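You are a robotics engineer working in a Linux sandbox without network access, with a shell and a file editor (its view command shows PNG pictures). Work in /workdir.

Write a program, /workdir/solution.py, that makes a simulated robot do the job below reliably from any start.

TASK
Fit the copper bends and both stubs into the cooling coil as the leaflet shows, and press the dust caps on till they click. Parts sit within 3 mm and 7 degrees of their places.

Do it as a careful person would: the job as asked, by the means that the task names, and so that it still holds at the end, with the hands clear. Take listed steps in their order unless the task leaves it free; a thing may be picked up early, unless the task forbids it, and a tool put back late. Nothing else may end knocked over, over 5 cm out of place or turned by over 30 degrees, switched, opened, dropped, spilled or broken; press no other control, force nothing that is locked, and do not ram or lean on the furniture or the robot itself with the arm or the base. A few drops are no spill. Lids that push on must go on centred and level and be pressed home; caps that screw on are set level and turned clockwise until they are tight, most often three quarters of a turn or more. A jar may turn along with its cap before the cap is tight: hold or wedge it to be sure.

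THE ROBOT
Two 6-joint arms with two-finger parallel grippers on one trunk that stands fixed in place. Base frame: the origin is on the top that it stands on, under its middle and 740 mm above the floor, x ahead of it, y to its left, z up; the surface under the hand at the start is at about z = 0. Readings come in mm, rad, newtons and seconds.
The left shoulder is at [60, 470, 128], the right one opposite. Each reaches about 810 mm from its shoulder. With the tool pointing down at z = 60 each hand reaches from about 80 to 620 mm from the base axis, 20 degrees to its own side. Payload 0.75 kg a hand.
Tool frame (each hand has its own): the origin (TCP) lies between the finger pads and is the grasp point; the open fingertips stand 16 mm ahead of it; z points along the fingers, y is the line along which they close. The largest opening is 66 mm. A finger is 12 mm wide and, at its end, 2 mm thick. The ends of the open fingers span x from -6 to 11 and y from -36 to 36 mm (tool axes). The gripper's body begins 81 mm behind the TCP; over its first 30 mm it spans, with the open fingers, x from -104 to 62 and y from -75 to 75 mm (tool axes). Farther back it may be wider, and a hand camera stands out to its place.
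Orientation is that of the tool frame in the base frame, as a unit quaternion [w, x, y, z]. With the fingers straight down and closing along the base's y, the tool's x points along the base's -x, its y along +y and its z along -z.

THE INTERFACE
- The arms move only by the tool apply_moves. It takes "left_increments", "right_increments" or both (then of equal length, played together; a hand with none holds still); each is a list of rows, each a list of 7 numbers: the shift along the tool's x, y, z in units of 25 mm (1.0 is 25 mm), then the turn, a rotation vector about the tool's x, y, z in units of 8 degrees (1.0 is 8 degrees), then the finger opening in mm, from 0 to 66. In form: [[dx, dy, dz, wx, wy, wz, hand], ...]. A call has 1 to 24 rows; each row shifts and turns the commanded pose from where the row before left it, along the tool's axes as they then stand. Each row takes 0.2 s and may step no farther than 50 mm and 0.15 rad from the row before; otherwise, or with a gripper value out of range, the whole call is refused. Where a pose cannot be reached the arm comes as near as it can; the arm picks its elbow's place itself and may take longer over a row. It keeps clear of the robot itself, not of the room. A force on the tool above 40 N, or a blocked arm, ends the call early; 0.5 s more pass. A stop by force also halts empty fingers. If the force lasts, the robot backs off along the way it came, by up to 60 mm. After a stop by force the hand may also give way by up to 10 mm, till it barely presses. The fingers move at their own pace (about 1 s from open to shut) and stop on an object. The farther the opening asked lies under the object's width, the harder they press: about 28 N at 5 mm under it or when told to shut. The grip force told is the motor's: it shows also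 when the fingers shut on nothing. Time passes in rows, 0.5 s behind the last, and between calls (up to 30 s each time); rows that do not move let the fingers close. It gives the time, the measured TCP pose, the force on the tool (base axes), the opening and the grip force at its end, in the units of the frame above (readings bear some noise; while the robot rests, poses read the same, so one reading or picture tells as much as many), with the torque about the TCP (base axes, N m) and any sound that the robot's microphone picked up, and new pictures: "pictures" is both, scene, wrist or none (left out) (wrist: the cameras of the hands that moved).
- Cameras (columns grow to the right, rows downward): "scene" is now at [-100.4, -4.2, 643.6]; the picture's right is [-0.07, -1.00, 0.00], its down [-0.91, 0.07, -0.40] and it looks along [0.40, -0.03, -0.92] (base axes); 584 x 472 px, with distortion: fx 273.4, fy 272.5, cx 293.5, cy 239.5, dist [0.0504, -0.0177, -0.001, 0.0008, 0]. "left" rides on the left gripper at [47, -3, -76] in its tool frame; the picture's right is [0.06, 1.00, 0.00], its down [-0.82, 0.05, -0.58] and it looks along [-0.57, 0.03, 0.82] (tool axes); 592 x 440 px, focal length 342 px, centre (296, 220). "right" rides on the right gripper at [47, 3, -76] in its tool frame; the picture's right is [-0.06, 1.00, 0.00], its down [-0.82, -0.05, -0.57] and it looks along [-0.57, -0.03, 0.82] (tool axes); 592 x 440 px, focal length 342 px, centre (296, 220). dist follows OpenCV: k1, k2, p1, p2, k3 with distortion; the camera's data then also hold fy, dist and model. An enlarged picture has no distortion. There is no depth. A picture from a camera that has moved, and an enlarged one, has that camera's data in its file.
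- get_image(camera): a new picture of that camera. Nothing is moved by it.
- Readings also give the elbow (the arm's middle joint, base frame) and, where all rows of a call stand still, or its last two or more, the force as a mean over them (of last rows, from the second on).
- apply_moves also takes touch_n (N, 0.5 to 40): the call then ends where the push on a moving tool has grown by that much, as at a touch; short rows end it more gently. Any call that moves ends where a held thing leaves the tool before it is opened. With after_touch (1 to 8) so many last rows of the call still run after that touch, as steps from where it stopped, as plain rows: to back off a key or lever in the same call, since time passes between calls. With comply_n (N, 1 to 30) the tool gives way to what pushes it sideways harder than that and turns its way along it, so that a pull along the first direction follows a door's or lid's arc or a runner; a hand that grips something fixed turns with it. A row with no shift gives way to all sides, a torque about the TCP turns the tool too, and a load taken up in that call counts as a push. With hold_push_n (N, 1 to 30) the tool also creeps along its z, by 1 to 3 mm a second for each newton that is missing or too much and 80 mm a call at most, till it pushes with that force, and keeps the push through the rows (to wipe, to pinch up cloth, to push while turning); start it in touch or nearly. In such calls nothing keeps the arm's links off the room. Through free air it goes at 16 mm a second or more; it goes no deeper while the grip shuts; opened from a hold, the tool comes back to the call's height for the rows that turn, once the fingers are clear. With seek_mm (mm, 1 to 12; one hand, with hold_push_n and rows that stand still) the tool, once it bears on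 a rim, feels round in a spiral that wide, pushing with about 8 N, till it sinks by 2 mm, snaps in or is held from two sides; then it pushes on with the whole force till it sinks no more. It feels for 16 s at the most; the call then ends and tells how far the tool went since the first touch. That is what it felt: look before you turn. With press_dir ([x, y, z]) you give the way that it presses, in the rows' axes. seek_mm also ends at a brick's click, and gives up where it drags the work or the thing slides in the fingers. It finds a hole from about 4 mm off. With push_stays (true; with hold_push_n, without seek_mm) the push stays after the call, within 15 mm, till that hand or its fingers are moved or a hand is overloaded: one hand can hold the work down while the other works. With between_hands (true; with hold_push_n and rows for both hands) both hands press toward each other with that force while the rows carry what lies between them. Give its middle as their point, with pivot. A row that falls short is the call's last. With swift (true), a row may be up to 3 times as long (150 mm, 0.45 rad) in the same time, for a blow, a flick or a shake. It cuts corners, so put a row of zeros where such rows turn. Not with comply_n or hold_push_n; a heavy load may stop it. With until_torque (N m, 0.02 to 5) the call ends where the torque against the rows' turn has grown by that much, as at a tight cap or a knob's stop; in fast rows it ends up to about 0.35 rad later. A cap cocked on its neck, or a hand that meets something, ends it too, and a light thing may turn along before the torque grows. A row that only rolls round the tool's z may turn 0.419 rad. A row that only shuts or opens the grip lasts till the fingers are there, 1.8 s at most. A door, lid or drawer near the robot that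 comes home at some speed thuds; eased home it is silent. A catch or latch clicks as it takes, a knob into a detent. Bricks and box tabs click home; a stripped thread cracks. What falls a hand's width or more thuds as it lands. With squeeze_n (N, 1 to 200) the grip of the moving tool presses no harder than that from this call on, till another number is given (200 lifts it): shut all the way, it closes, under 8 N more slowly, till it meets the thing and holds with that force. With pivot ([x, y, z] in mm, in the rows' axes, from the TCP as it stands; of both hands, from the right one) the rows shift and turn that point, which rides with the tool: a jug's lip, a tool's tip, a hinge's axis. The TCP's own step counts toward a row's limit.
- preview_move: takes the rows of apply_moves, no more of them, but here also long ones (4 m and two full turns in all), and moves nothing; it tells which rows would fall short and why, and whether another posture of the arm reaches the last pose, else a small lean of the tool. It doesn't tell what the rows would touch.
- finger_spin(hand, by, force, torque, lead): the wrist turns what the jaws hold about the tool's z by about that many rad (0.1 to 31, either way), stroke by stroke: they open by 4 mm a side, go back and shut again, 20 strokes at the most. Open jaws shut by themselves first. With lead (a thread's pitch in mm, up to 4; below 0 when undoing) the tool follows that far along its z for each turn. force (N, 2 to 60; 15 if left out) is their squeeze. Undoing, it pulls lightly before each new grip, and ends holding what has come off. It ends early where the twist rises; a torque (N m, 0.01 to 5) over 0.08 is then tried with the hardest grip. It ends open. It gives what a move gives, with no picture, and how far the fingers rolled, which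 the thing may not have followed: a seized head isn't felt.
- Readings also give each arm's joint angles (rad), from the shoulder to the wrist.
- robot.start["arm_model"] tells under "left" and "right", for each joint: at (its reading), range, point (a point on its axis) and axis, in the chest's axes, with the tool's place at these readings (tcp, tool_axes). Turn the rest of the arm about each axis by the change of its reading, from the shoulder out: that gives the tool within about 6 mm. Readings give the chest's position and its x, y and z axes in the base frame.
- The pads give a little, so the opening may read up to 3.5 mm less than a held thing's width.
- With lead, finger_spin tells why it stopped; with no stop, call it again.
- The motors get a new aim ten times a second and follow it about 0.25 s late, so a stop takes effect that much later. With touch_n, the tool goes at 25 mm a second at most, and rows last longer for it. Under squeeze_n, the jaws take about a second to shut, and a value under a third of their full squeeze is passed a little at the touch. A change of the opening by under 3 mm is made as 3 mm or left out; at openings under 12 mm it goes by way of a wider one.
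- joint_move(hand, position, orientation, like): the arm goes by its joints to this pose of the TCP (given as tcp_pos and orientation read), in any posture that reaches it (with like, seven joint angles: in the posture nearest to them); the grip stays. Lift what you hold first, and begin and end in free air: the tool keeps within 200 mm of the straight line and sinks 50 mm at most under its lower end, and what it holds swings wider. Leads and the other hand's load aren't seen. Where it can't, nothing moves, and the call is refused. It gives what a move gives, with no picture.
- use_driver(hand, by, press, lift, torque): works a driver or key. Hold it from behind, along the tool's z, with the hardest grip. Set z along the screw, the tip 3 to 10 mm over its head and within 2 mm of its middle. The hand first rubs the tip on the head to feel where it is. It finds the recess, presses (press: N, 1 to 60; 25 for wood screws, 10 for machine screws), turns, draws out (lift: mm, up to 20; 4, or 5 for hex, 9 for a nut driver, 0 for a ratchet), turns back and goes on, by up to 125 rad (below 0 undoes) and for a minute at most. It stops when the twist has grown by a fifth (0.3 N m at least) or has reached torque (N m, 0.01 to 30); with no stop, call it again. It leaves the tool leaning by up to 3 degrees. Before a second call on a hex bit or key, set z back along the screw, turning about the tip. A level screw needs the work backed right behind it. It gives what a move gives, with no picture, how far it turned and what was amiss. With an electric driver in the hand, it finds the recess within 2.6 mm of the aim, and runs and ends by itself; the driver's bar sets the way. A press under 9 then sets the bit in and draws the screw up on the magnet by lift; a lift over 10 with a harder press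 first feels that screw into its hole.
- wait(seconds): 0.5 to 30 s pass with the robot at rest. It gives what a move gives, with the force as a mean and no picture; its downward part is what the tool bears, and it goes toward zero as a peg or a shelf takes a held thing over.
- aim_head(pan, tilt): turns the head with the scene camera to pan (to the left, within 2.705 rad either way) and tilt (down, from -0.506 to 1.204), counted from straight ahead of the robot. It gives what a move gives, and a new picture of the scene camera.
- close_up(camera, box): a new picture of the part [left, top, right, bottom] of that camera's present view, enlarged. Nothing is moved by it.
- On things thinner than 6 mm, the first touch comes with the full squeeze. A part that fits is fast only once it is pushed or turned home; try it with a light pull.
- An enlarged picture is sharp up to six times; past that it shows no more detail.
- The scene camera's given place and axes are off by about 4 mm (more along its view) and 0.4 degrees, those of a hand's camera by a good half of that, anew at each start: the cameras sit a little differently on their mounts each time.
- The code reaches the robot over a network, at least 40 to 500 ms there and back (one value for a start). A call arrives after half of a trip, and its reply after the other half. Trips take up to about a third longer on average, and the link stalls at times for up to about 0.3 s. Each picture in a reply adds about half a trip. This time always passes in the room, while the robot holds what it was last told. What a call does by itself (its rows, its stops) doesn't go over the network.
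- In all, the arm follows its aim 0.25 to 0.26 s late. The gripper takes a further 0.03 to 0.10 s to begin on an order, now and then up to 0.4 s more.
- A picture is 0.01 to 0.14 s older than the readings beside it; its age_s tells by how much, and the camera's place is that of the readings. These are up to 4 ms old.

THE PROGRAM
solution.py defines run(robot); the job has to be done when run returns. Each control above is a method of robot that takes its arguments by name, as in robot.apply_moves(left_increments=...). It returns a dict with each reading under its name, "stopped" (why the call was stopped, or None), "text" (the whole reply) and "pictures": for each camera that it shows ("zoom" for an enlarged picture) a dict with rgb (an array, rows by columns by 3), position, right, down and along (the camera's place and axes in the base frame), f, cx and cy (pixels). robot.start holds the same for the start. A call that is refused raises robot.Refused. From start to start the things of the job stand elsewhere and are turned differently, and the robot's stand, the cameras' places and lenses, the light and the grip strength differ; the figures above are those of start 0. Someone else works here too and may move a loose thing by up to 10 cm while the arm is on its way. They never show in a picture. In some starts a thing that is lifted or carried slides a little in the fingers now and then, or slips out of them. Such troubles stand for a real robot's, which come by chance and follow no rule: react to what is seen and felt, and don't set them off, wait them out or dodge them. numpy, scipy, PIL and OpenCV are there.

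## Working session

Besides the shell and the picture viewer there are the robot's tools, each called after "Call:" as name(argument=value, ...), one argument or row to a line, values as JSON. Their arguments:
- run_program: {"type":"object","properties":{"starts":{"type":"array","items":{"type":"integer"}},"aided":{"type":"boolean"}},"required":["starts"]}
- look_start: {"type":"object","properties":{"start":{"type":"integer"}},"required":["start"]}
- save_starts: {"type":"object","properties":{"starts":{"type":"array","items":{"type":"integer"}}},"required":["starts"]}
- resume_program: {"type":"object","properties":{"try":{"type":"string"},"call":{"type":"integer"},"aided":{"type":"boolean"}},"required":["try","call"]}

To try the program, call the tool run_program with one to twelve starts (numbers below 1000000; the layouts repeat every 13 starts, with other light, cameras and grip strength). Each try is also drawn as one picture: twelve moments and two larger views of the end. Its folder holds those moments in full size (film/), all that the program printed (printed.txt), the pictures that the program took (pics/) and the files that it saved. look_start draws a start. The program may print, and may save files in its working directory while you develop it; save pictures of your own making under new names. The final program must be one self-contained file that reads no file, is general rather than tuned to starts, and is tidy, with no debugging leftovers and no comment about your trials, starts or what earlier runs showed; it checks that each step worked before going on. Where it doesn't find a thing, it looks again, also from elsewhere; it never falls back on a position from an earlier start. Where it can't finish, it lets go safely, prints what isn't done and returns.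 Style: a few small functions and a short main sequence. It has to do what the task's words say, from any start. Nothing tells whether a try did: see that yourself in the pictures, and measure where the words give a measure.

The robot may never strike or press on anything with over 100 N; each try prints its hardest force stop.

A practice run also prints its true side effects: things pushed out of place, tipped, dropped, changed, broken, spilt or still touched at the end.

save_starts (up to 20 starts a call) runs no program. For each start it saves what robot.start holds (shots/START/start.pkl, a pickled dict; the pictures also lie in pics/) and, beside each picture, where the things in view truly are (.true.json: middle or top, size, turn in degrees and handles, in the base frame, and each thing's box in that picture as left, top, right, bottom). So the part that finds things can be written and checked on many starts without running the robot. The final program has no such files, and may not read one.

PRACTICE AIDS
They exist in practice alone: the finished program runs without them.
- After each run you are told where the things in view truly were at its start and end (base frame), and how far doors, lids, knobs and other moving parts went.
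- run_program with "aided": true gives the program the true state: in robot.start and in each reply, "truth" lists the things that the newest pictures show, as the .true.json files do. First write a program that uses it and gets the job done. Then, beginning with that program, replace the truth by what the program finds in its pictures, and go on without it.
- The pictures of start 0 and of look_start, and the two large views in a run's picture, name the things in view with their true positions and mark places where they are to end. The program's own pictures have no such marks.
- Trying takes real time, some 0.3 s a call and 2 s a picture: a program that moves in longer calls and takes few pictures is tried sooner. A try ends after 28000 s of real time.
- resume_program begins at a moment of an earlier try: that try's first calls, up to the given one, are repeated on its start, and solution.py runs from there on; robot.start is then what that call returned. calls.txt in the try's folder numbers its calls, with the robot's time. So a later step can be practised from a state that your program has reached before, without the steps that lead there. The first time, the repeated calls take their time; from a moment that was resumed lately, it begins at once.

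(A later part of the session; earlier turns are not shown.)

```bash
cd /workdir && cat src/a_geometry.py src/b_vision.py
```

```text
"""Fit the bends, the stubs and the dust caps to the cooling coil, in the leaflet's order.

Things are found by laying the outlines of their shapes on the edges in a picture. The head
camera surveys the bench; each arm learns its joint errors by looking at the coil; the hand
cameras then guide every grip and every insertion. Lengths are in mm, angles in rad, and
poses are 4 x 4 matrices in the base frame.
"""
from collections import Counter
from contextlib import suppress
from copy import deepcopy
from dataclasses import dataclass
from itertools import islice, product

import cv2
import numpy as np
from numpy.linalg import inv, norm
from scipy.spatial.distance import cdist
from scipy.spatial.transform import Rotation


class Trouble(Exception):
    """A step did not work out."""


# ---------------------------------------------------------------- geometry

def frame(shift=(0, 0, 0), turn=(0, 0, 0)):
    pose = np.eye(4)
    pose[:3, :3] = cv2.Rodrigues(np.array(turn, float))[0]
    pose[:3, 3] = shift
    return pose


def spin(yaw):
    return frame(turn=(0, 0, yaw))


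def raised(pose, height):
    return frame((0, 0, height)) @ pose


def pointing_down(place, yaw, lean=(0, 0, 0)):
    """A pose with z down and x towards yaw, then turned by lean."""
    return frame(place, (0, 0, yaw)) @ frame(turn=(np.pi, 0, 0)) @ frame(turn=lean)


def bearing(vector):
    return np.arctan2(vector[1], vector[0])


def eased(steps):
    """Shares of a way, up to 1, that begin and end gently."""
    return (1 - np.cos(np.linspace(0, np.pi, int(steps) + 2)[1:])) / 2


def twist(pose):
    """The shift and the rotation vector of a pose, as six numbers."""
    return np.r_[pose[:3, 3], Rotation.from_matrix(pose[:3, :3]).as_rotvec()]


def moved(pose, points):
    """Points, or balls (x, y, z, radius), carried by a pose."""
    points = np.array(points, float)
    points[..., :3] = points[..., :3] @ pose[:3, :3].T + pose[:3, 3]
    return points


def grid(*axes):
    return np.array(list(product(*axes)), float)


def ring(radius, z, corners=24):
    angle = np.arange(corners) * 2 * np.pi / corners
    return np.c_[radius * np.cos(angle), radius * np.sin(angle), np.full(corners, z)]


def joined(rings):
    """A shape, that is a list of convex point sets, that runs through the rings."""
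    return [np.vstack(pair) for pair in zip(rings, rings[1:])]


def turned(*profile):
    return joined([ring(radius, z) for radius, z in profile])


# ---------------------------------------------------------------- what things look like
# A look is a list of (shape, tint), the foremost first. A tint is a measure of colour that
# is higher inside the shape than around it.

def whole(look):
    return [piece for shape, _ in look for piece in shape]


def ruddy(rgb):
    return np.log((rgb[..., 0] + 12) / (rgb[..., 1] + 12))


def cool(rgb):
    return np.log((rgb[..., 2] + 12) / (rgb[..., 1] + 12))


def warm(rgb):
    return ruddy(rgb) - 0.7 * cool(rgb)


def coppery(rgb):
    return ruddy(rgb) - 0.4 * np.log(rgb[..., 1] + 12)


def brassy(rgb):
    return -coppery(rgb)


def slaty(rgb):
    return np.log(rgb[..., 2] + 12) - 1.5 * np.log(rgb[..., 0] + 12)


def pale(rgb):
    return np.log(rgb.min(-1) + 12)


def dark(rgb):
    return -np.log(rgb.sum(-1) + 30)


def is_red(rgb):
    return (ruddy(rgb) > 0.25) & (ruddy(rgb) + cool(rgb) > 0.2)


def is_blue(rgb):
    return (cool(rgb) > 0.1) & (cool(rgb) - ruddy(rgb) > 0.22)


def is_brown(rgb):
    return (ruddy(rgb) > 0.02) & (warm(rgb) > 0.09) & ~is_red(rgb)


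def is_white(rgb):
    return (ruddy(rgb) + cool(rgb) > -0.07) & (abs(warm(rgb)) < 0.1) & (rgb.min(-1) > 130)


TUBE = 6.35
PLATE_TOP, SOCKET_FLOOR, SOCKET_TOP = 100, 112, 123
BLOCK_FLOOR, BLOCK_TOP = 8, 19
CAP_DEPTH = 12

# The coil's x runs along the rows, away from the marked end; its y points to the blue row.
RED_ROW = grid((np.arange(8) - 3.75) * 38, [-22], [0])
BLUE_ROW = RED_ROW + (19, 44, 0)
SOCKET = turned((TUBE, PLATE_TOP), (TUBE, 108), (7.4, 111), (7.4, 121), (8.4, SOCKET_TOP))
PLATE = joined([grid([x], (-46, 46), [PLATE_TOP]) for x in np.linspace(-170.8, 170.8, 9)])
COIL = [([piece + at for at in [*RED_ROW, *BLUE_ROW] for piece in SOCKET], warm),
        ([ring(16, PLATE_TOP) + RED_ROW[0]], warm),
        ([ring(16, PLATE_TOP) + BLUE_ROW[0]], cool),
        (PLATE, pale)]
BLOCK = [([grid((-42, 42), (-90, 90), (0, BLOCK_TOP))], warm)]
BLOCK_SLOTS = [frame((0, y, BLOCK_FLOOR)) for y in (-69, -23, 23, 69)]
LEAFLET = [(joined([grid([0], (-210, 210), [5]), grid([148], (-210, 210), [265])]), pale)]
COLLAR = [np.vstack([ring(7.2, 12.4), ring(7.6, 13.2), ring(7.2, 14)])]
FOOT = turned((5.6, 0), (TUBE, 0.8), (TUBE, 12.8))

FINGER_END = [np.vstack([grid((-1.3, 8.65), (0, 1.8), [15.4]), grid((-9, 10.5), [0], [-30.6]),
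                         [(19.75, 14.55, -30.6), (-18, 22, -30.6)]])]
FINGER_HULL = [np.vstack([grid((-2.3, 9.7), (-0.5, 2.5), [16.5]), grid((-14, 14), [-1], [-58]),
                          [(29, 16, -45), (29, 3, -53), (-24, 16, -46)]]),
               np.array([(34.5, 3, -53), (34.5, 21, -53), (27, 26, -61), (15, 26, -65), (15, 3, -65)])]


def fingers(shape, opening):
    return [(piece + (0, opening / 2, 0)) * (1, side, 1) for piece in shape for side in (1, -1)]


@dataclass(eq=False)
class Grip:
    tool: np.ndarray    # the tool's pose in the part's frame
    width: float
    cost: float


@dataclass(eq=False)
class Kind:
    """A sort of part. Its origin is the middle of its foot, and z points up when it is fitted."""
    name: str
    look: list
    colour: object
    height: float
    balls: np.ndarray   # its bulk
    grips: list
    lying: np.ndarray   # its pose on its side
    is_round: bool = True
    is_cap: bool = False

    @property
    def shape(self):
        return whole(self.look)

    @property
    def spins(self):
        """The turns about z after which it fits as before."""
        return [spin(yaw) for yaw in np.arange(0, 6.28, np.pi / 12 if self.is_round else np.pi)]


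def grips(place, width, depths, yaw=0.0, cost=0.0):
    """Grips at a place of the part. A slight lean gives the camera the best view; fallen parts need more."""
    return [Grip(frame(place, (0, 0, yaw)) @ frame(turn=(np.pi, 0, 0))
                 @ frame(turn=(0, np.radians(lean), 0)) @ frame((-3, 0, depth - 15.4)),
                 width, cost + min(((lean + 12) / 14) ** 2, 5) + (depths[0] - depth) / 2)
            for lean in (-12, 0, -25, 15, -40, 40, -55, 55, -90, 90, -135, 135) for depth in depths]


def lying(middle, height):
    return frame((0, 0, height), (np.pi / 2, 0, 0)) @ frame((0, 0, -middle))


def bend(name, span):
    def both(leg):
        return [piece + (x, 0, 0) for x in (-span / 2, span / 2) for piece in leg]

    arch = [frame((0, 0, 26), (0, -a, 0)) @ frame((span / 2, 0, 0)) for a in np.linspace(0, np.pi, 15)]
    tube = joined([moved(at, ring(TUBE, 0)) for at in arch]) + both(turned((TUBE, 13.6), (TUBE, 26)))
    look = [(tube, coppery), (both(COLLAR), brassy), (both(FOOT), coppery)]
    balls = np.vstack([grid((-span / 2, span / 2), [0], (6, 16), [7]), [(*at[:3, 3], 7) for at in arch[::2]]])
    holds = grips((0, 0, 26 + span / 2), 2 * TUBE, [12]) + grips((span / 2, 0, 22), 2 * TUBE, [6, 2], np.pi / 2, 5)
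    return Kind(name, look, is_brown, 26 + span / 2 + TUBE, balls, holds, lying(26, TUBE), is_round=False)


def cap(name, radius, tint, colour):
    body = turned((radius + 0.4, 0), (radius + 0.4, 2.5), (radius, 3.5), (radius, 15.4), (radius - 1.6, 17))
    look = [([ring(radius - 1.6, 17)], pale), ([ring(radius - 2.5, 0)], dark), (body, tint)]
    return Kind(name, look, colour, 17, grid([0], [0], [8.5], [radius + 1]),
                grips((0, 0, 9.5), 2 * radius, [6.5, 5, 3]), lying(8.5, radius + 0.2), is_cap=True)


NARROW = bend("narrow bend", 38)
WIDE = bend("wide bend", norm(BLUE_ROW[7] - RED_ROW[7]))
INLET = Kind("inlet stub",
             [([ring(5.2, 72)], slaty), (turned((TUBE, 48), (TUBE, 71.2), (5.6, 72)), coppery),
              (joined([ring(11, 28, 6), ring(11, 48, 6)]), warm), (turned((TUBE, 13.6), (TUBE, 28)), coppery),
              (COLLAR, brassy), (FOOT, coppery)],
             is_brown, 72, np.vstack([grid([0], [0], (6, 16, 26, 56, 66), [7.5]), grid([0], [0], (33, 43), [12])]),
             grips((0, 0, 61), 2 * TUBE, [8, 5]), lying(36, 9.5))
OUTLET = Kind("outlet stub",
              [([ring(8.3, 62)], slaty),
               (turned((TUBE, 13.6), (TUBE, 20), (9.52, 28), (9.52, 61.2), (8.7, 62)), coppery),
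               (COLLAR, brassy), (FOOT, coppery)],
              is_brown, 62, np.vstack([grid([0], [0], (6, 16), [7.5]), grid([0], [0], (30, 42, 54), [11])]),
              grips((0, 0, 49), 19.05, [10, 5]), lying(31, 9.52))
RED_CAP = cap("red cap", 9.0, warm, is_red)
BLUE_CAP = cap("blue cap", 12.17, cool, is_blue)


def across(first, second):
    return frame((first + second) / 2 + (0, 0, SOCKET_FLOOR), (0, 0, bearing(second - first)))


# The leaflet's steps: each part, and its seat in the coil's frame.
STEPS = [(NARROW, across(row[i], row[i + 1])) for row in (BLUE_ROW, RED_ROW) for i in (1, 3, 5)] + [
    (WIDE, across(RED_ROW[7], BLUE_ROW[7])),
    (INLET, raised(frame(RED_ROW[0]), SOCKET_FLOOR)),
    (OUTLET, raised(frame(BLUE_ROW[0]), SOCKET_FLOOR)),
    (RED_CAP, raised(frame(RED_ROW[0]), SOCKET_FLOOR + INLET.height - CAP_DEPTH)),
    (BLUE_CAP, raised(frame(BLUE_ROW[0]), SOCKET_FLOOR + OUTLET.height - CAP_DEPTH))]

# ---------------------------------------------------------------- fitting outlines to pictures

ON_A_TOP = (10, 10, 0.5, 0.003, 0.003, 0.2)     # the slack of a thing that stands on something level
SHIFTS = grid(range(-10, 11), range(-10, 11))


class View:
    """A picture without distortion, the pose of its camera, and a mask of what to ignore."""

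    def __init__(self, picture, pose=None):
        self.rgb = cv2.GaussianBlur(picture["rgb"].astype(np.float32), (0, 0), 0.8)
        self.f = picture["f"]
        self.centre = np.array([picture["cx"], picture["cy"]]) - 0.5
        self.size = np.array(self.rgb.shape[1::-1])
        self.hidden = np.pad(np.zeros(self.size[::-1] - 6, np.uint8), 3, constant_values=255)
        if pose is None:
            axes = Rotation.from_matrix(np.c_[picture["right"], picture["down"], picture["along"]])
            pose = frame(picture["position"], axes.as_rotvec())
        self.pose = pose

    def balanced(self):
        """Take out the light's colour cast, judging by what is nearly grey."""
        is_grey = (abs(ruddy(self.rgb) + cool(self.rgb)) < 0.06) & (abs(warm(self.rgb)) < 0.25)
        grey = self.rgb[is_grey].sum(0, float) + 1
        self.rgb *= grey.mean() / grey
        return self

    def project(self, points):
        local = (points - self.pose[:3, 3]) @ self.pose[:3, :3]
        return local[..., :2] / np.maximum(local[..., 2:], 5) * self.f + self.centre

    def point_at(self, pixels, z):
        rays = (pixels - self.centre) / self.f @ self.pose[:3, :2].T + self.pose[:3, 2]
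        return self.pose[:3, 3] + rays * (z - self.pose[2, 3]) / rays[..., 2:]

    def scale(self, points):
        """Pixels per mm at these points."""
        return self.f / np.maximum((points - self.pose[:3, 3]) @ self.pose[:3, 2], 5)

    def mask(self, shape, pose):
        mask = np.zeros_like(self.hidden)
        for piece in shape:
            corners = np.round(self.project(moved(pose, piece)) * 16).astype(np.int32)
            cv2.fillConvexPoly(mask, cv2.convexHull(corners), 255, shift=4)
        return mask

    def hide(self, shape, pose, margin=2):
        self.hidden |= grown(self.mask(shape, pose), margin)

    def box_round(self, points, margin, most_zoom):
        """The box for a close-up of these points."""
        pixels = np.clip(self.project(points), 0, self.size)
        low, high = pixels.min(0) - margin, pixels.max(0) + margin
        half = self.size * np.clip(((high - low) / self.size).max(), 1 / most_zoom, 1) / 2
        middle = np.clip((low + high) / 2, half, self.size - half)
        return np.round(np.r_[middle - half, middle + half]).astype(int).tolist()


def grown(mask, margin):
    return cv2.dilate(mask, np.ones((2 * margin + 1, 2 * margin + 1), np.uint8))


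def sample(image, pixels):
    pixels = pixels.astype(np.float32)
    return cv2.remap(image, pixels[..., 0], pixels[..., 1], cv2.INTER_LINEAR, borderMode=cv2.BORDER_REPLICATE)


def outlines(view, look, pose, spacing):
    """For each layer in sight: points of its outline, their outward normals in the picture, its tint."""
    covered = view.hidden.copy()
    for shape, tint in look:
        level = shape[0][0, 2]
        if np.ptp(shape[0][:, 2]) == 0 and ((inv(pose) @ view.pose)[2, 3] < level) == (level > 0):
            continue    # a flat top or bottom, seen from behind
        hulls = [moved(pose, piece) for piece in shape]
        hulls = [h[cv2.convexHull(view.project(h).astype(np.float32), returnPoints=False)[:, 0]] for h in hulls]
        heads, tails = np.vstack(hulls), np.vstack([np.roll(h, -1, 0) for h in hulls])
        sides = view.project(tails) - view.project(heads)
        lengths = norm(sides, axis=1) + 1e-9
        ends = np.cumsum(lengths)
        along = np.arange(0, ends[-1], max(spacing, ends[-1] / 30000))
        side = np.searchsorted(ends, along)
        points = tails[side] + (heads - tails)[side] * ((ends[side] - along) / lengths[side])[:, None]
        normals = sides[side, ::-1] * (1, -1) / lengths[side, None]
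        own = view.mask(shape, pose)
        free = sample(own | covered, (view.project(points) + 1.5 * normals)[None])[0] < 64
        covered |= grown(own, 2)
        if free.any():
            yield points[free], normals[free], tint


def edge_offsets(view, points, normals, tint, reach):
    """How far outside each outline point the picture's edge lies, in pixels; NaN for no edge.

    Shiny metal mirrors its surroundings, so an edge where the tint doesn't fall counts too, but less.
    """
    steps = np.arange(-reach - 2.0, reach + 3)
    pixels = view.project(points)[:, None] + normals[:, None] * steps[:, None]
    left, right = (sample(view.rgb, pixels + normals[:, None, ::-1] * (side, -side)) for side in (1, -1))
    colours = (left + right) / 2
    slope = norm(colours[:, 2:] - colours[:, :-2], axis=2)
    before, here, after = slope[:, :-2], slope[:, 1:-1], slope[:, 2:]
    inside, outside = colours[:, :-4], colours[:, 4:]
    fall, contrast = tint(inside) - tint(outside), norm(np.log((inside + 12) / (outside + 12)), axis=2)
    is_edge = (here >= before) & (here > after) & (here > 3 + 1.5 * norm(left - right, axis=2)[:, 2:-2])
    strength = np.clip(fall, 0, 0.5) + np.minimum(contrast, 0.6) / 5
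    merit = (is_edge & (strength > 0.06)) * strength * np.exp(-0.85 * (steps[2:-2] / reach) ** 2)
    offsets = steps[2:-2] + (before - after) / np.minimum(before - 2 * here + after, -1e-6) / 2
    chosen = np.arange(len(points)), merit.argmax(1)
    return np.where(merit[chosen] > 0, offsets[chosen], np.nan)


def edge_table(view, look, placed, state, reach):
    """A row for each outline point: how far off its edge lies, how far it may, and how it moves with the state."""
    pose = placed(state)
    nudges = [placed(state + nudge) @ inv(pose) for nudge in np.eye(7)[:6] * 1e-4]
    table = [np.zeros((0, 9))]
    for points, normals, tint in outlines(view, look, pose, 3):
        offsets = np.nan_to_num(edge_offsets(view, points, normals, tint, reach), nan=1e3) - state[6]
        shifts = view.project(np.array([moved(nudge, points) for nudge in nudges])) - view.project(points)
        tolerances = np.maximum(1.3, 0.3 * view.scale(points))
        table.append(np.c_[offsets, tolerances, (shifts * normals).sum(2).T * 1e4, np.ones(len(points))])
    return np.vstack(table)


def fit(views, look, pose, slack, pivot=None, reaches=(12, 8, 5, 3), start=None):
    """Refine a pose in one view or several. slack gives its six uncertainties about the pivot, or about itself.

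    The search may start elsewhere. Returns the pose and its support: the share of the outline that lies on edges.
    """
    pivot = pose if pivot is None else pivot
    prior = np.r_[slack, 0.5] ** -2.0   # the seventh unknown is how much blur swells the outline
    state = np.zeros(7) if start is None else np.r_[twist(inv(pivot) @ start @ inv(pose) @ pivot), 0]

    def placed(x):
        return pivot @ frame(x[:3], x[3:6]) @ inv(pivot) @ pose

    for reach in reaches:
        table = np.vstack([edge_table(view, look, placed, state, reach) for view in np.atleast_1d(views)])
        if len(table) < 10:
            return pose, 0.0
        offsets, tolerances, rates, step = table[:, 0], table[:, 1], table[:, 2:], np.zeros(7)
        for spread in np.geomspace(reach, max(0.8, reach / 5), 5):
            weights = (1 + ((offsets - rates @ step) / spread) ** 2) ** -2 * min(1, 100 / len(table)) / spread ** 2
            step = np.linalg.solve(rates.T @ (rates * weights[:, None]) + np.diag(prior),
                                   rates.T @ (weights * offsets) - prior * state)
        state += step
    return placed(state), np.mean(abs(offsets - rates @ step) < tolerances)


def slide(view, look, pose, span):
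    """Shift a pose level, by up to span pixels, to where its outline shows most. Returns it and a score."""
    stride = max(1.0, span / 20)
    shifts = grid(*[np.arange(-span, span + 1, stride)] * 2)
    score, seen = np.zeros(len(shifts)), []
    for points, normals, tint in outlines(view, look, pose, 5):
        pixels, out = view.project(points)[:, None] + shifts, (1 + stride) * normals[:, None]
        fall = tint(sample(view.rgb, pixels - out)) - tint(sample(view.rgb, pixels + out))
        score += (np.clip(fall, -0.2, 0.5) * (sample(view.hidden, pixels) == 0)).sum(0)
        seen.extend(points)
    if not seen:
        return pose, 0.0
    middle = np.mean(seen, 0)
    found = view.point_at(view.project(middle) + shifts[score.argmax()], middle[2])
    return frame(found - middle) @ pose, score.max() / (len(seen) + 5)


def cover(views, evidence, shape, pose):
    """Shift a pose by up to 25 mm to where the shape covers the most evidence in all views. Returns it and a score."""
    planes, levels, score = [], [], 0
    for view, weights in zip(views, evidence):
        stride = int(2.5 * view.scale(pose[:3, 3]) + 1)
        shifts = SHIFTS * stride
        pixels = np.vstack([(0, 0), np.argwhere(view.mask(shape, pose)[::stride, ::stride].T) * stride])
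        covered = sample(weights, pixels[:, None] + shifts).sum(0)
        x, y = (view.project(pose[:3, 3]) + shifts[covered.argmax()] - view.centre) / view.f
        planes.append(np.array([(1, 0, -x), (0, 1, -y)]) @ view.pose[:3, :3].T)
        levels.extend(planes[-1] @ view.pose[:3, 3])
        score += covered.max()
    return frame(np.linalg.pinv(np.vstack(planes)) @ levels - pose[:3, 3]) @ pose, score


def ranked(findings):
    """Some (..., score) tuples, the best first."""
    return sorted(findings, key=lambda finding: -finding[-1])


def best(findings):
    return max(findings, key=lambda finding: finding[-1], default=(None, 0.0))


def seek(view, look, guesses, span, slack, keep=3):
    """The best supported pose near any of the guesses; slack is along the base's axes."""
    slid = ranked(slide(view, look, guess, span) for guess in guesses)
    return best(fit(view, look, pose, slack, frame(pose[:3, 3]), (8, 5, 3, 3)) for pose, _ in slid[:keep])


def coloured(view, colour, widest_gap, thinnest):
    """A mask of what has a colour, with small gaps closed and thin lines left out."""
    mask = (colour(view.rgb) & (view.hidden == 0)).astype(np.uint8)
    for operation, size in ((cv2.MORPH_CLOSE, widest_gap), (cv2.MORPH_OPEN, thinnest)):
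        mask = cv2.morphologyEx(mask, operation, cv2.getStructuringElement(cv2.MORPH_ELLIPSE, (size, size)))
    return mask


def patches(view, colour, smallest, largest, thinnest=3):
    """The borders of the patches of a colour that cover between so many square mm of the bench."""
    mask = coloured(view, colour, 5, thinnest)
    borders = [border[:, 0] for border in cv2.findContours(mask, cv2.RETR_EXTERNAL, cv2.CHAIN_APPROX_NONE)[0]]
    return [b for b in borders if smallest < cv2.contourArea(np.float32(view.point_at(b, 0)[:, :2])) < largest]


def overlap(view, look, pose, border):
    """How well a shape and a patch cover each other, from 0 to 1."""
    shape = view.mask(whole(look), pose) & ~view.hidden
    patch = cv2.fillPoly(np.zeros_like(shape), [border], 255)
    return np.count_nonzero(shape & patch) / np.count_nonzero(shape | patch)
```

```bash
cd /workdir && cat src/c_arm.py src/d_bench.py
```

```text
# ---------------------------------------------------------------- the arms

UPPER_ARM, FOREARM, HAND = np.array([59.55, 0, 300]), 300, 199.75
JOINT_RANGE = np.array([(-2.9, 2.9), (-1.7, 1.19), (0.5, 3.0), (-2.9, 2.9), (0.2, 2.17), (-3.0, 3.0)])
FRICTION = np.array([5.7, 9.8, 8.4, 2.5, 2.5, 6.2]) / 1000     # how far a moving joint trails its aim
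STIFFNESS = np.array([200, 200, 200, 100, 100, 100]) * 1000     # N mm per rad
CAMERA_MOUNT = {"left": frame((47, -2.8, -75.6), np.radians((-28.05, -26.47, 83.68))),
                "right": frame((47, 2.8, -75.6), np.radians((-26.85, -28.55, 90.26)))}
# An arm's errors: 6 joint offsets, 3 sags, the base's 6 and the camera mount's 6.
ERROR_SIZES = np.r_[0.015, 0.015, 0.015, 0.04, 0.04, 0.05, [0.01] * 3,
                    6, 6, 1, 0.001, 0.001, 0.01, 0.5, 0.1, 0.7, [0.004] * 3]
HAND_BALLS = np.vstack([grid((-14, 14), (-58, -29, 0, 29, 58), [-98], [24]),
                        grid((-85, -55), (-14, 14), (-100, -125), [26]),
                        grid([48], [0], (-86, -100), [20]),
                        grid([0], [0], (-135, -170, -205), [45])])
FINGER_BALLS = np.array([(2.5 + x * (5 + 0.3 * back - r), r, 15.4 - back, r + 0.06 * back)
                         for back, r in ((1, 1), (5, 1.8), (10, 2.8), (17, 4), (27, 6), (40, 9), (58, 13), (80, 16))
                         for x in (-1, 0, 1.3)])


class Arm:
    """One arm. Joint vectors are as the motors read them; poses are where the tool truly is."""

    def __init__(self, robot, name):
        self.robot, self.name = robot, name
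        self.side = 1 if name == "left" else -1
        self.shoulder = np.array([60, 470 * self.side, 128])
        self.mount = CAMERA_MOUNT[name]
        self.errors = np.zeros(len(ERROR_SIZES))
        self.lens = View(robot.start["pictures"][name])
        self.clicked = False
        self.read(robot.start)
        self.aim, self.droop = self.joints, np.zeros(6)
        level = self.solve(pointing_down(self.tool[:3, 3], np.pi), -0.2)
        if level is not None and abs(level - self.joints).max() < 0.08:
            self.droop = level - self.joints
        self.asked_opening = 66
        self.part = self.in_hand = None     # what it holds, and the pose of that in the tool's frame

    # -- kinematics

    def chain(self, angles, point=(0, 0, 0)):
        """For a flawless arm: the tool's pose, the joints' places, and the Jacobian of a point of the tool."""
        links = (self.shoulder, (0, 0, 0), UPPER_ARM, (0, 0, FOREARM), (0, 0, 0), (0, 0, HAND))
        roll, pitch = np.array([0, 0, -self.side]), np.array([0, 1, 0])
        pose, places, axes = np.eye(4), [], []
        for link, axis, angle in zip(links, (roll, pitch, pitch, roll, pitch, roll), angles):
            pose = pose @ frame(link, axis * angle)
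            places.append(pose[:3, 3])
            axes.append(pose[:3, :3] @ axis)
        return pose, np.array(places), np.cross(axes, moved(pose, point) - places).T

    @staticmethod
    def joint_errors(joints, errors):
        upper, fore, hand = np.sin(np.cumsum(joints[[1, 2, 4]]) + (0.2, 0, 0))
        sag = errors[6:9] * (upper + fore, fore, hand)
        return errors[:6] + (0, sag[0], sag[1], 0, sag[2], 0)

    def tool_at(self, joints, errors=None):
        errors = self.errors if errors is None else errors
        return frame(errors[9:12], errors[12:15]) @ self.chain(joints + self.joint_errors(joints, errors))[0]

    def camera_at(self, joints, errors):
        return self.tool_at(joints, errors) @ frame(errors[15:18]) @ self.mount @ frame(turn=errors[18:])

    @property
    def tool(self):
        return self.tool_at(self.joints)

    def solve(self, tool, spare=0.1):
        """The joints that bring the tool to a pose, or None where they have not that much range to spare."""
        tool = inv(frame(self.errors[9:12], self.errors[12:15])) @ tool
        wrist = tool[:3, 3] - HAND * tool[:3, 2] - self.shoulder
        upper, crook = norm(UPPER_ARM), np.arctan2(UPPER_ARM[0], UPPER_ARM[2])
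        elbow = np.arccos(np.clip((wrist @ wrist - upper ** 2 - FOREARM ** 2) / (2 * upper * FOREARM), -1, 1))
        lift = np.arctan2(norm(wrist[:2]), wrist[2]) - np.arctan2(np.sin(elbow), upper / FOREARM + np.cos(elbow))
        heading = np.arctan2(wrist[1], wrist[0])
        rest = (spin(heading) @ frame(turn=(0, lift + elbow, 0)))[:3, :3].T @ tool[:3, :3]
        angles = np.array([-self.side * heading, lift - crook, elbow + crook,
                           -self.side * np.arctan2(rest[1, 2], rest[0, 2]), np.arccos(np.clip(rest[2, 2], -1, 1)),
                           -self.side * np.arctan2(rest[2, 1], -rest[2, 0])])
        joints = angles
        for _ in range(3):
            joints = angles - self.joint_errors(joints, self.errors)
        return joints if np.all((JOINT_RANGE.T - joints) * [[-1], [1]] > spare) else None

    def balls(self, joints, opening):
        """The bulk of the hand and the forearm."""
        pose, places, _ = self.chain(joints + self.joint_errors(joints, self.errors))
        finger = FINGER_BALLS + (0, opening / 2, 0, 0)
        hand = moved(pose, np.vstack([finger, finger * (1, -1, 1, 1), HAND_BALLS]))
        forearm = np.c_[np.linspace(places[2], places[3], 7), np.full(7, 45)]
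        return moved(frame(self.errors[9:12], self.errors[12:15]), np.vstack([hand, forearm]))

    # -- moving

    def read(self, reply):
        """Take in a reply. The TCP reads finer than the joints, so it trims them."""
        joints = np.delete(reply[self.name + "_joint angles"], 2)
        pose, _, rates = self.chain(joints)
        miss = reply[self.name + "_tcp_pos"] - pose[:3, 3]
        self.joints = joints + rates.T @ np.linalg.solve(rates @ rates.T + 1e4 * np.eye(3), miss)
        self.opening = reply[self.name + "_opening"]
        if self.opening < 5:
            self.part = None
        self.clicked |= any(sound in str(reply.get("heard")) for sound in ("snap", "click"))

    def rows(self, start, stop):
        """The rows from one joint aim to the next, each with the aim that it reaches."""
        shift, turn = twist(inv(self.chain(start + self.droop)[0]) @ self.chain(stop + self.droop)[0]).reshape(2, 3)
        if norm(shift) < 48 and norm(turn) < 0.145:
            return [(np.r_[shift / 25, turn / np.radians(8), self.asked_opening].tolist(), stop)]
        return self.rows(start, (start + stop) / 2) + self.rows((start + stop) / 2, stop)

    def play(self, aims):
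        """Send joint aims, one a row."""
        steps = [step for start, stop in zip([self.aim, *aims], aims) for step in self.rows(start, stop)]
        for first in range(0, len(steps), 24):
            rows, reached = zip(*steps[first:first + 24])
            held = self.part
            reply = self.robot.apply_moves(**{self.name + "_increments": list(rows)})
            self.read(reply)
            self.aim = self.joints - self.droop if reply["stopped"] else np.array(reached[-1])
            if self.part is not held:
                raise Trouble(f"the {held.kind.name} has slipped out of the fingers")
            if reply["stopped"]:
                raise Trouble(f"the {self.name} arm was stopped: {reply['stopped']}")

    def trim(self, heading):
        """After a move through free air, work out from the joints how far they droop under their commands."""
        aim = self.aim + 0.35 * (abs(heading) >= 1) * (self.joints + FRICTION * heading - self.aim)
        aim = np.clip(aim, self.joints - FRICTION - 0.004, self.joints + FRICTION + 0.004)
        self.aim, self.droop = aim, self.droop + self.aim - aim

    def swing(self, goal):
        """Make a long move by the joints, easing off at both ends."""
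        poses = [self.chain(joints)[0] for joints in np.linspace(self.aim, goal, 11)]
        steps = np.array([twist(inv(a) @ b) for a, b in zip(poses, poses[1:])])
        rows = 10 * max(norm(steps[:, :3], axis=1).max() / 26, norm(steps[:, 3:], axis=1).max() / 0.088)
        self.play([self.aim + (goal - self.aim) * share for share in eased(rows)] + [goal])
        self.trim(np.zeros(6))

    def glide(self, tool, stride=3.0, free=True):
        """Make a straight move of about stride mm a row, leading each joint by its friction."""
        start = self.tool
        shift, turn = twist(inv(start) @ tool).reshape(2, 3)
        shares = eased(max(norm(shift) / stride, norm(turn) / 0.04))
        path = [self.solve(start @ frame(shift * share, turn * share), 0) for share in shares]
        if any(joints is None for joints in path):
            raise Trouble(f"out of the {self.name} arm's reach")
        rates = np.diff([self.joints, *path], axis=0) / np.diff([0, *shares])[:, None]
        headings = np.clip(rates / 0.003, -1, 1)
        aims = path + FRICTION * headings
        self.play([*aims, aims[-1]])
        if free:
            self.trim(headings[-1])

    def resting_aim(self):
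        """An aim under which the first three joints creep on less."""
        return np.r_[(self.aim + self.joints)[:3] / 2, self.aim[3:]]

    def settle(self, tool, within, point=(0, 0, 0)):
        """Glide to a pose, then nudge the first three joints till a point of the tool's frame is true."""
        self.glide(tool)
        for _ in range(8):
            rates = self.chain(self.joints, point)[2][:, :3]
            turns = np.linalg.solve(rates, moved(tool, point) - moved(self.tool, point))
            turns = np.r_[turns * (abs(turns) * norm(rates * [[1], [1], [0.3]], axis=0) > within), 0, 0, 0]
            if not turns.any():
                return
            lead = np.sign(turns) * np.maximum((self.aim - self.joints) * np.sign(turns), 0.6 * FRICTION)
            self.play([np.where(turns, self.joints + turns + lead, self.resting_aim())] * 2)

    def dip(self, depth):
        """Lower the tool by the shoulder alone, which disturbs it least sideways."""
        turn = -depth / self.chain(self.joints)[2][2, 1] + FRICTION[1]
        aims = np.tile(self.resting_aim(), (5, 1))
        aims[:, 1] = self.joints[1] + turn * np.array((0.4, 0.6, 0.8, 1, 1))
        self.play(aims)

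    def push(self, tool, point, most):
        """Press down with a point of the tool, harder and harder till something clicks, steering against drift."""
        steer = np.zeros(6)
        for force in range(6, most + 1, 3):
            sunk = (moved(self.tool, point) - moved(tool, point))[2]
            true = self.solve(raised(tool, sunk), 0)
            if self.clicked or true is None or sunk < -12:
                return
            steer += 0.7 * (true - self.joints)
            twists = -force * self.chain(self.joints, point)[2][2] / STIFFNESS
            aim = true + steer + twists + FRICTION * np.clip(twists / 0.02, -1, 1)
            self.play([(self.aim + aim) / 2] + [aim] * 3)

    def relax(self):
        self.play([self.joints] * 2)

    def set_opening(self, opening):
        rows = int(abs(opening - self.opening) / 12) + 3
        self.asked_opening = min(opening, 66)
        self.play([self.aim] * rows)

    # -- seeing

    def view(self, points=None, margin=0):
        """A picture from the hand: all of it, or a close-up of these points with so many mm round them."""
        self.lens.pose = self.camera_at(self.joints, self.errors)
        if points is None:
            return View(self.robot.get_image(camera=self.name)["pictures"][self.name], self.lens.pose)
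        box = self.lens.box_round(points, margin * self.lens.scale(points).mean(), 3)
        return View(self.robot.close_up(camera=self.name, box=box)["pictures"]["zoom"], self.lens.pose)

    def hide_hand(self, view):
        view.hide(fingers(FINGER_HULL, self.opening), self.tool)
        if self.part:
            view.hide(self.part.kind.shape, self.tool @ self.in_hand, 4)
        return view

    def find_mount(self):
        """Learn from the fingers in the picture where the camera sits on the hand."""
        view = self.view()
        view.pose = self.mount
        view.hidden[300:] = view.hidden[:, :30] = view.hidden[:, -30:] = 255
        view.hidden[205:, :130] = view.hidden[205:, -130:] = 255
        pose, support = fit(view, [(fingers(FINGER_END, self.opening), dark)], np.eye(4),
                            (3, 3, 5, 2e-4, 2e-4, 0.002), view.pose, (25, 20, 12, 8, 5, 3))
        if support > 0.8:
            self.mount = inv(pose) @ self.mount
        return support > 0.8

    def learn_errors(self, sightings):
        """Fit the arm's errors to pairs of joints and true camera poses."""
        ahead = frame((0, 0, 150))

        def misses(scaled):
            poses = [inv(self.camera_at(joints, scaled * ERROR_SIZES) @ ahead) @ camera @ ahead
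                     for joints, camera in sightings]
            return np.concatenate([twist(pose) / np.repeat((0.5, 0.004), 3) for pose in poses])

        scaled, unit = self.errors / ERROR_SIZES, np.eye(len(ERROR_SIZES))
        for _ in range(2):
            miss = misses(scaled)
            rates = np.stack([(misses(scaled + d * 1e-3) - miss) * 1e3 for d in unit], 1)
            weights = np.ones(len(miss))
            for _ in range(15):
                step = -np.linalg.solve(rates.T @ (rates * weights[:, None]) + unit, rates.T @ (weights * miss) + scaled)
                weights = np.repeat(1 / (1 + ((miss + rates @ step).reshape(-1, 6) ** 2).sum(1) / 20), 6)
            scaled = scaled + step
        self.errors = scaled * ERROR_SIZES
        return np.count_nonzero(weights[::6] > 0.3)


# ---------------------------------------------------------------- what stands where

def plan_view(robot, pan=0.0):
    """The bench seen straight down from the head, pieced together from close-ups."""
    lens = View(robot.aim_head(pan=pan, tilt=1.2)["pictures"]["scene"])
    eye, scale = lens.pose[:3, 3], 1.25
    blank = {"rgb": np.zeros((1100, 1460, 3)), "f": scale * eye[2], "cx": 730, "cy": scale * (700 - eye[0])}
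    plan = View(blank, pointing_down(eye, -np.pi / 2))
    ground = plan.point_at(np.indices(plan.size).T, 0)
    for x, y in product((-30, 260, 550), (-390, 390, 0)):
        box = lens.box_round(grid((x - 145, x + 145), (y - 195, y + 195), [0]), 4, 6)
        tile = View(robot.close_up(camera="scene", box=box)["pictures"]["zoom"])
        pixels = tile.project(ground)
        inside = ((pixels > 2) & (pixels < tile.size - 3)).all(2)
        plan.rgb[inside] = sample(tile.rgb, pixels)[inside]
    return plan.balanced()


def find_coil(view, hints):
    """The coil's pose, starting from hints and from the red and the blue disc that lie side by side on it."""
    reds, blues = ([view.point_at(np.array(cv2.minEnclosingCircle(border)[0]), PLATE_TOP) * (1, 1, 0)
                    for border in patches(view, colour, 150, 2000, 3)] for colour in (is_red, is_blue))
    gap = BLUE_ROW[0] - RED_ROW[0]
    guesses = [frame(red, (0, 0, bearing(blue - red) - bearing(gap) + turn)) @ frame(-RED_ROW[0])
               for red, blue in product(reds, blues) if abs(norm(blue - red) - norm(gap)) < 12
               for turn in np.linspace(-0.24, 0.24, 13)]
    pose, support = seek(view, COIL, guesses + hints, 15, (10, 10, 8, 0.007, 0.007, 0.1))
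    return pose if support > 0.5 else None


def find_leaflet(view):
    """The leaflet's pose, from a long side of a white patch that may be its lower edge."""
    guesses = []
    for border in patches(view, is_white, 8000, 400000, 9):
        corners = view.point_at(cv2.approxPolyDP(cv2.convexHull(border), 6, True)[:, 0], 5) * (1, 1, 0)
        for a, b in zip(corners, np.roll(corners, -1, 0)):
            if 120 < norm(b - a) < 450:
                guesses += [frame(end, (0, 0, bearing(b - a) - np.pi / 2)) @ frame((0, y, 0))
                            for end, y in ((a, 210), (b, -210))]
    pose, support = seek(view, LEAFLET, guesses, 15, ON_A_TOP)
    return pose if support > 0.5 else None


def find_blocks(view):
    for border in patches(view, is_brown, 11000, 26000, 31):
        (x, y), (across, along), degrees = cv2.minAreaRect(view.point_at(border, 12)[:, :2].astype(np.float32))
        yaw = np.radians(degrees + 90 * (across > along))
        pose, support = seek(view, BLOCK, [frame((x, y, 0), (0, 0, yaw + d)) for d in (-0.1, 0, 0.1)], 15, ON_A_TOP)
        if support + overlap(view, BLOCK, pose, border) > 1.4:
            yield pose


def find_standing(view, slot, kinds):
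    """The part that stands in a slot, in a list, or an empty one."""
    kind, pose, support = best((kind, *fit(view, Part(kind, slot).look, slot, (1, 1, 0.5, 0.01, 0.01, 0.02),
                                           reaches=(4, 3, 3))) for kind in kinds)
    return [Part(kind, pose)] if support > 0.65 else []


def find_upright(view, border, kind):
    """The pose of a part upright on the bench that explains a patch best, and a score up to 2."""
    foot = view.point_at(border.mean(0), kind.height / 2) * (1, 1, 0)
    guesses = [frame(foot, (0, 0, yaw)) for yaw in np.arange(0, 1 if kind.is_round else np.pi, 0.35)]
    pose, support = seek(view, kind.look, guesses, 25 * view.scale(foot), ON_A_TOP)
    return pose, support + overlap(view, kind.look, pose, border)


@dataclass(eq=False)
class Part:
    kind: Kind
    pose: np.ndarray
    fitted: bool = False

    @property
    def look(self):
        """Without the feet, if they are in holes."""
        in_holes = self.pose[2, 2] > 0.9 and self.pose[2, 3] > BLOCK_FLOOR / 2
        return self.kind.look[:-1] if in_holes and not self.kind.is_cap else self.kind.look


class Bench:
    """Everything that is not in a hand."""

    # The robot's own post and turrets are balls, and its base plates are boxes (pose, half sizes).
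    ROBOT_BALLS = np.vstack([np.linspace((0, 0, 0, 56), (-230, 0, 420, 40), 14), grid([60], (-470, 470), (40, 120), [85])])
    ROBOT_BOXES = [(frame((60, y, 0), (0, 0, yaw)), (102, 42, 25)) for y in (-470, 470) for yaw in np.arange(4) * np.pi / 4]

    def __init__(self):
        self.coil = self.leaflet = None
        self.blocks, self.parts = [], []
        self.doubts = []    # places where a part may not stand as it seems to from afar
        self.height_error = 0.0

    def open_steps(self):
        """The steps still to do, with their seats in the base frame."""
        return [(kind, self.coil @ seat) for kind, seat in STEPS[self.steps_done():]]

    def steps_done(self):
        return sum(part.fitted for part in self.parts)

    def missing(self):
        return list((Counter(kind for kind, _ in STEPS) - Counter(part.kind for part in self.parts)).elements())

    def boxes(self):
        boxes = [(self.coil @ frame((0, 0, 50)), (172, 48, 50)), (self.coil, (190, 58, 4))]
        boxes += [(block @ frame((0, 0, 9.5)), (42, 90, 9.5)) for block in self.blocks]
        if self.leaflet is not None:
            boxes.append((self.leaflet @ frame((74, 0, 135), (0, 0.517, 0)) @ frame((4, 0, 0)), (6, 212, 154)))
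            boxes.append((self.leaflet @ frame((170, 0, 132)), (24, 212, 132)))
        return boxes

    def clearance(self, balls, ignore=()):
        """The smallest gap between these balls and anything. The bench's top is known well, so its gap counts sixfold."""
        sockets = np.c_[np.vstack([RED_ROW, BLUE_ROW]) + (0, 0, SOCKET_TOP - 8), np.full(16, 11)]
        others = np.vstack([self.ROBOT_BALLS, moved(self.coil, sockets)]
                           + [moved(part.pose, part.kind.balls) for part in self.parts if part not in ignore])
        gaps = [(cdist(balls[:, :3], others[:, :3]) - others[:, 3]).min(1)]
        gaps += [norm(np.maximum(abs((balls[:, :3] - pose[:3, 3]) @ pose[:3, :3]) - half, 0), axis=1)
                 for pose, half in self.boxes() + self.ROBOT_BOXES]
        return min((np.min(gaps, 0) - balls[:, 3]).min(), 6 * (balls[:, 2] - balls[:, 3]).min())

    def survey(self, view):
        """Find everything afresh in a plan view. Returns places that need a closer look."""
        self.place_coil(view)
        view.pose = raised(view.pose, -self.height_error)
        self.leaflet = find_leaflet(view)
        self.blocks = list(find_blocks(view))
        self.parts = [part for part in self.parts if part.fitted]
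        for block, slot in product(self.blocks, BLOCK_SLOTS):
            self.admit(find_standing(view, block @ slot, (NARROW, WIDE)))
        for kind, seat in self.open_steps()[:1]:
            if kind in self.missing():
                self.admit(find_standing(view, seat, [kind]))
        return self.spot(view)

    def place_coil(self, view):
        """The coil stands level on the bench, which tells the error of the head camera's height."""
        seen = find_coil(view, [] if self.coil is None else [raised(self.coil, self.height_error)])
        if seen is None:
            raise Trouble("the coil is not in sight")
        coil = frame(moved(seen, (0, 0, PLATE_TOP)) * (1, 1, 0), (0, 0, bearing(seen[:, 0])))
        if self.coil is None:
            self.coil, self.height_error = coil, seen[2, 3]
        elif abs(moved(coil, RED_ROW) - moved(self.coil, RED_ROW)).max() > 2.5:
            for part in self.parts:
                part.pose = coil @ inv(self.coil) @ part.pose
            self.coil = coil

    def unexplained(self, view):
        """A copy of a view with all that is known hidden, but for the coil's plate and the blocks, painted green."""
        view = deepcopy(view)
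        boxes = [grown(view.mask([grid(*[(-1, 1)] * 3) * half], pose), 2) for pose, half in self.boxes()]
        view.hidden |= (boxes[0] | boxes[1]) & ~view.mask(PLATE, self.coil)
        for wood in boxes[2:2 + len(self.blocks)]:
            if wood.any():
                view.rgb[wood > 0] *= (125, 150, 130) / (np.median(view.rgb[wood > 0], 0) + 1)
        for leaflet in boxes[2 + len(self.blocks):]:
            view.hidden |= leaflet
        for look, pose in [(COIL[:3], self.coil)] + [(part.look, part.pose) for part in self.parts]:
            view.hide(whole(look), pose, 3)
        return view

    def admit(self, parts):
        """Take in parts that seem to stand upright, except where that is in doubt."""
        self.parts += [part for part in parts if all(norm(part.pose[:3, 3] - at) > 15 for at in self.doubts)]

    def spot(self, view):
        """Take in the missing stubs and caps that stand upright. Returns the places of what may be other parts."""
        view = self.unexplained(view)
        findings = ranked((kind, self.place_of(view, border), *find_upright(view, border, kind))
                          for kind in dict.fromkeys(self.missing()) for border in patches(view, kind.colour, 120, 4500))
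        explained = []
        for kind, place, pose, score in findings:
            if score > 1.45 and kind.is_round and kind in self.missing() and place not in explained:
                self.admit([Part(kind, pose)])
                explained += [] if kind in self.missing() else [place]
        return [place for kind, place, _, _ in findings if kind in self.missing() and place not in explained]

    def place_of(self, view, border):
        """Where the line of sight to a patch first comes near something known."""
        ray = (view.point_at(border.mean(0), z) for z in range(190, 0, -4))
        return next((tuple(point) for point in ray if point[2] < 12 or self.clearance(np.c_[[point], [8]]) < 0))

    def identify(self, views, kind, place):
        """The pose of a part that lies anyhow near a place, and its support in these views."""
        rests = [self.unexplained(view) for view in views]
        marks = [coloured(rest, kind.colour, 11, 5) for rest in rests]
        evidence = [np.float32(np.where(mark, 1, np.where(rest.hidden, -0.1, -1))) for mark, rest in zip(marks, rests)]
        middle = frame((0, 0, kind.height / 2))

        def likeliest(turns):
            return ranked(cover(views, evidence, kind.shape, frame(place) @ turn @ inv(middle)) for turn in turns)[:12]

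        def refined(pose):
            look = Part(kind, pose).look
            pose = fit(views, look, pose, (5, 5, 5, 0.2, 0.2, 0.2), pose @ middle, (16, 12, 10, 8, 8))[0]
            supports = [fit(view, look, pose, (1, 1, 1, 0.01, 0.01, 0.01), reaches=(6, 4, 3))[1] for view in views]
            shares = [cv2.mean(mark, view.mask(whole(look), pose))[0] for view, mark in zip(views, marks)]
            return pose, np.mean(supports) * min(1, 3 * np.mean(shares))

        level = [likeliest(spin(yaw) @ frame(turn=(tilt, 0, 0)) for yaw in np.arange(0, 6.28, 0.2))[:3]
                 for tilt in (0, np.pi / 2, np.pi)]
        tumbles = Rotation.from_quat(np.random.default_rng(0).normal(size=(300 if kind.is_round else 1000, 4)))
        tumbled = likeliest(frame(turn=turn) for turn in tumbles.as_rotvec())
        pose, score = best(refined(pose) for pose, _ in sum(level, tumbled))
        gap = min(moved(pose, np.vstack(kind.shape))[:, 2].min() - (0, BLOCK_TOP, PLATE_TOP), key=abs)
        return raised(pose, -gap if abs(gap) < 4 else 0), score
```

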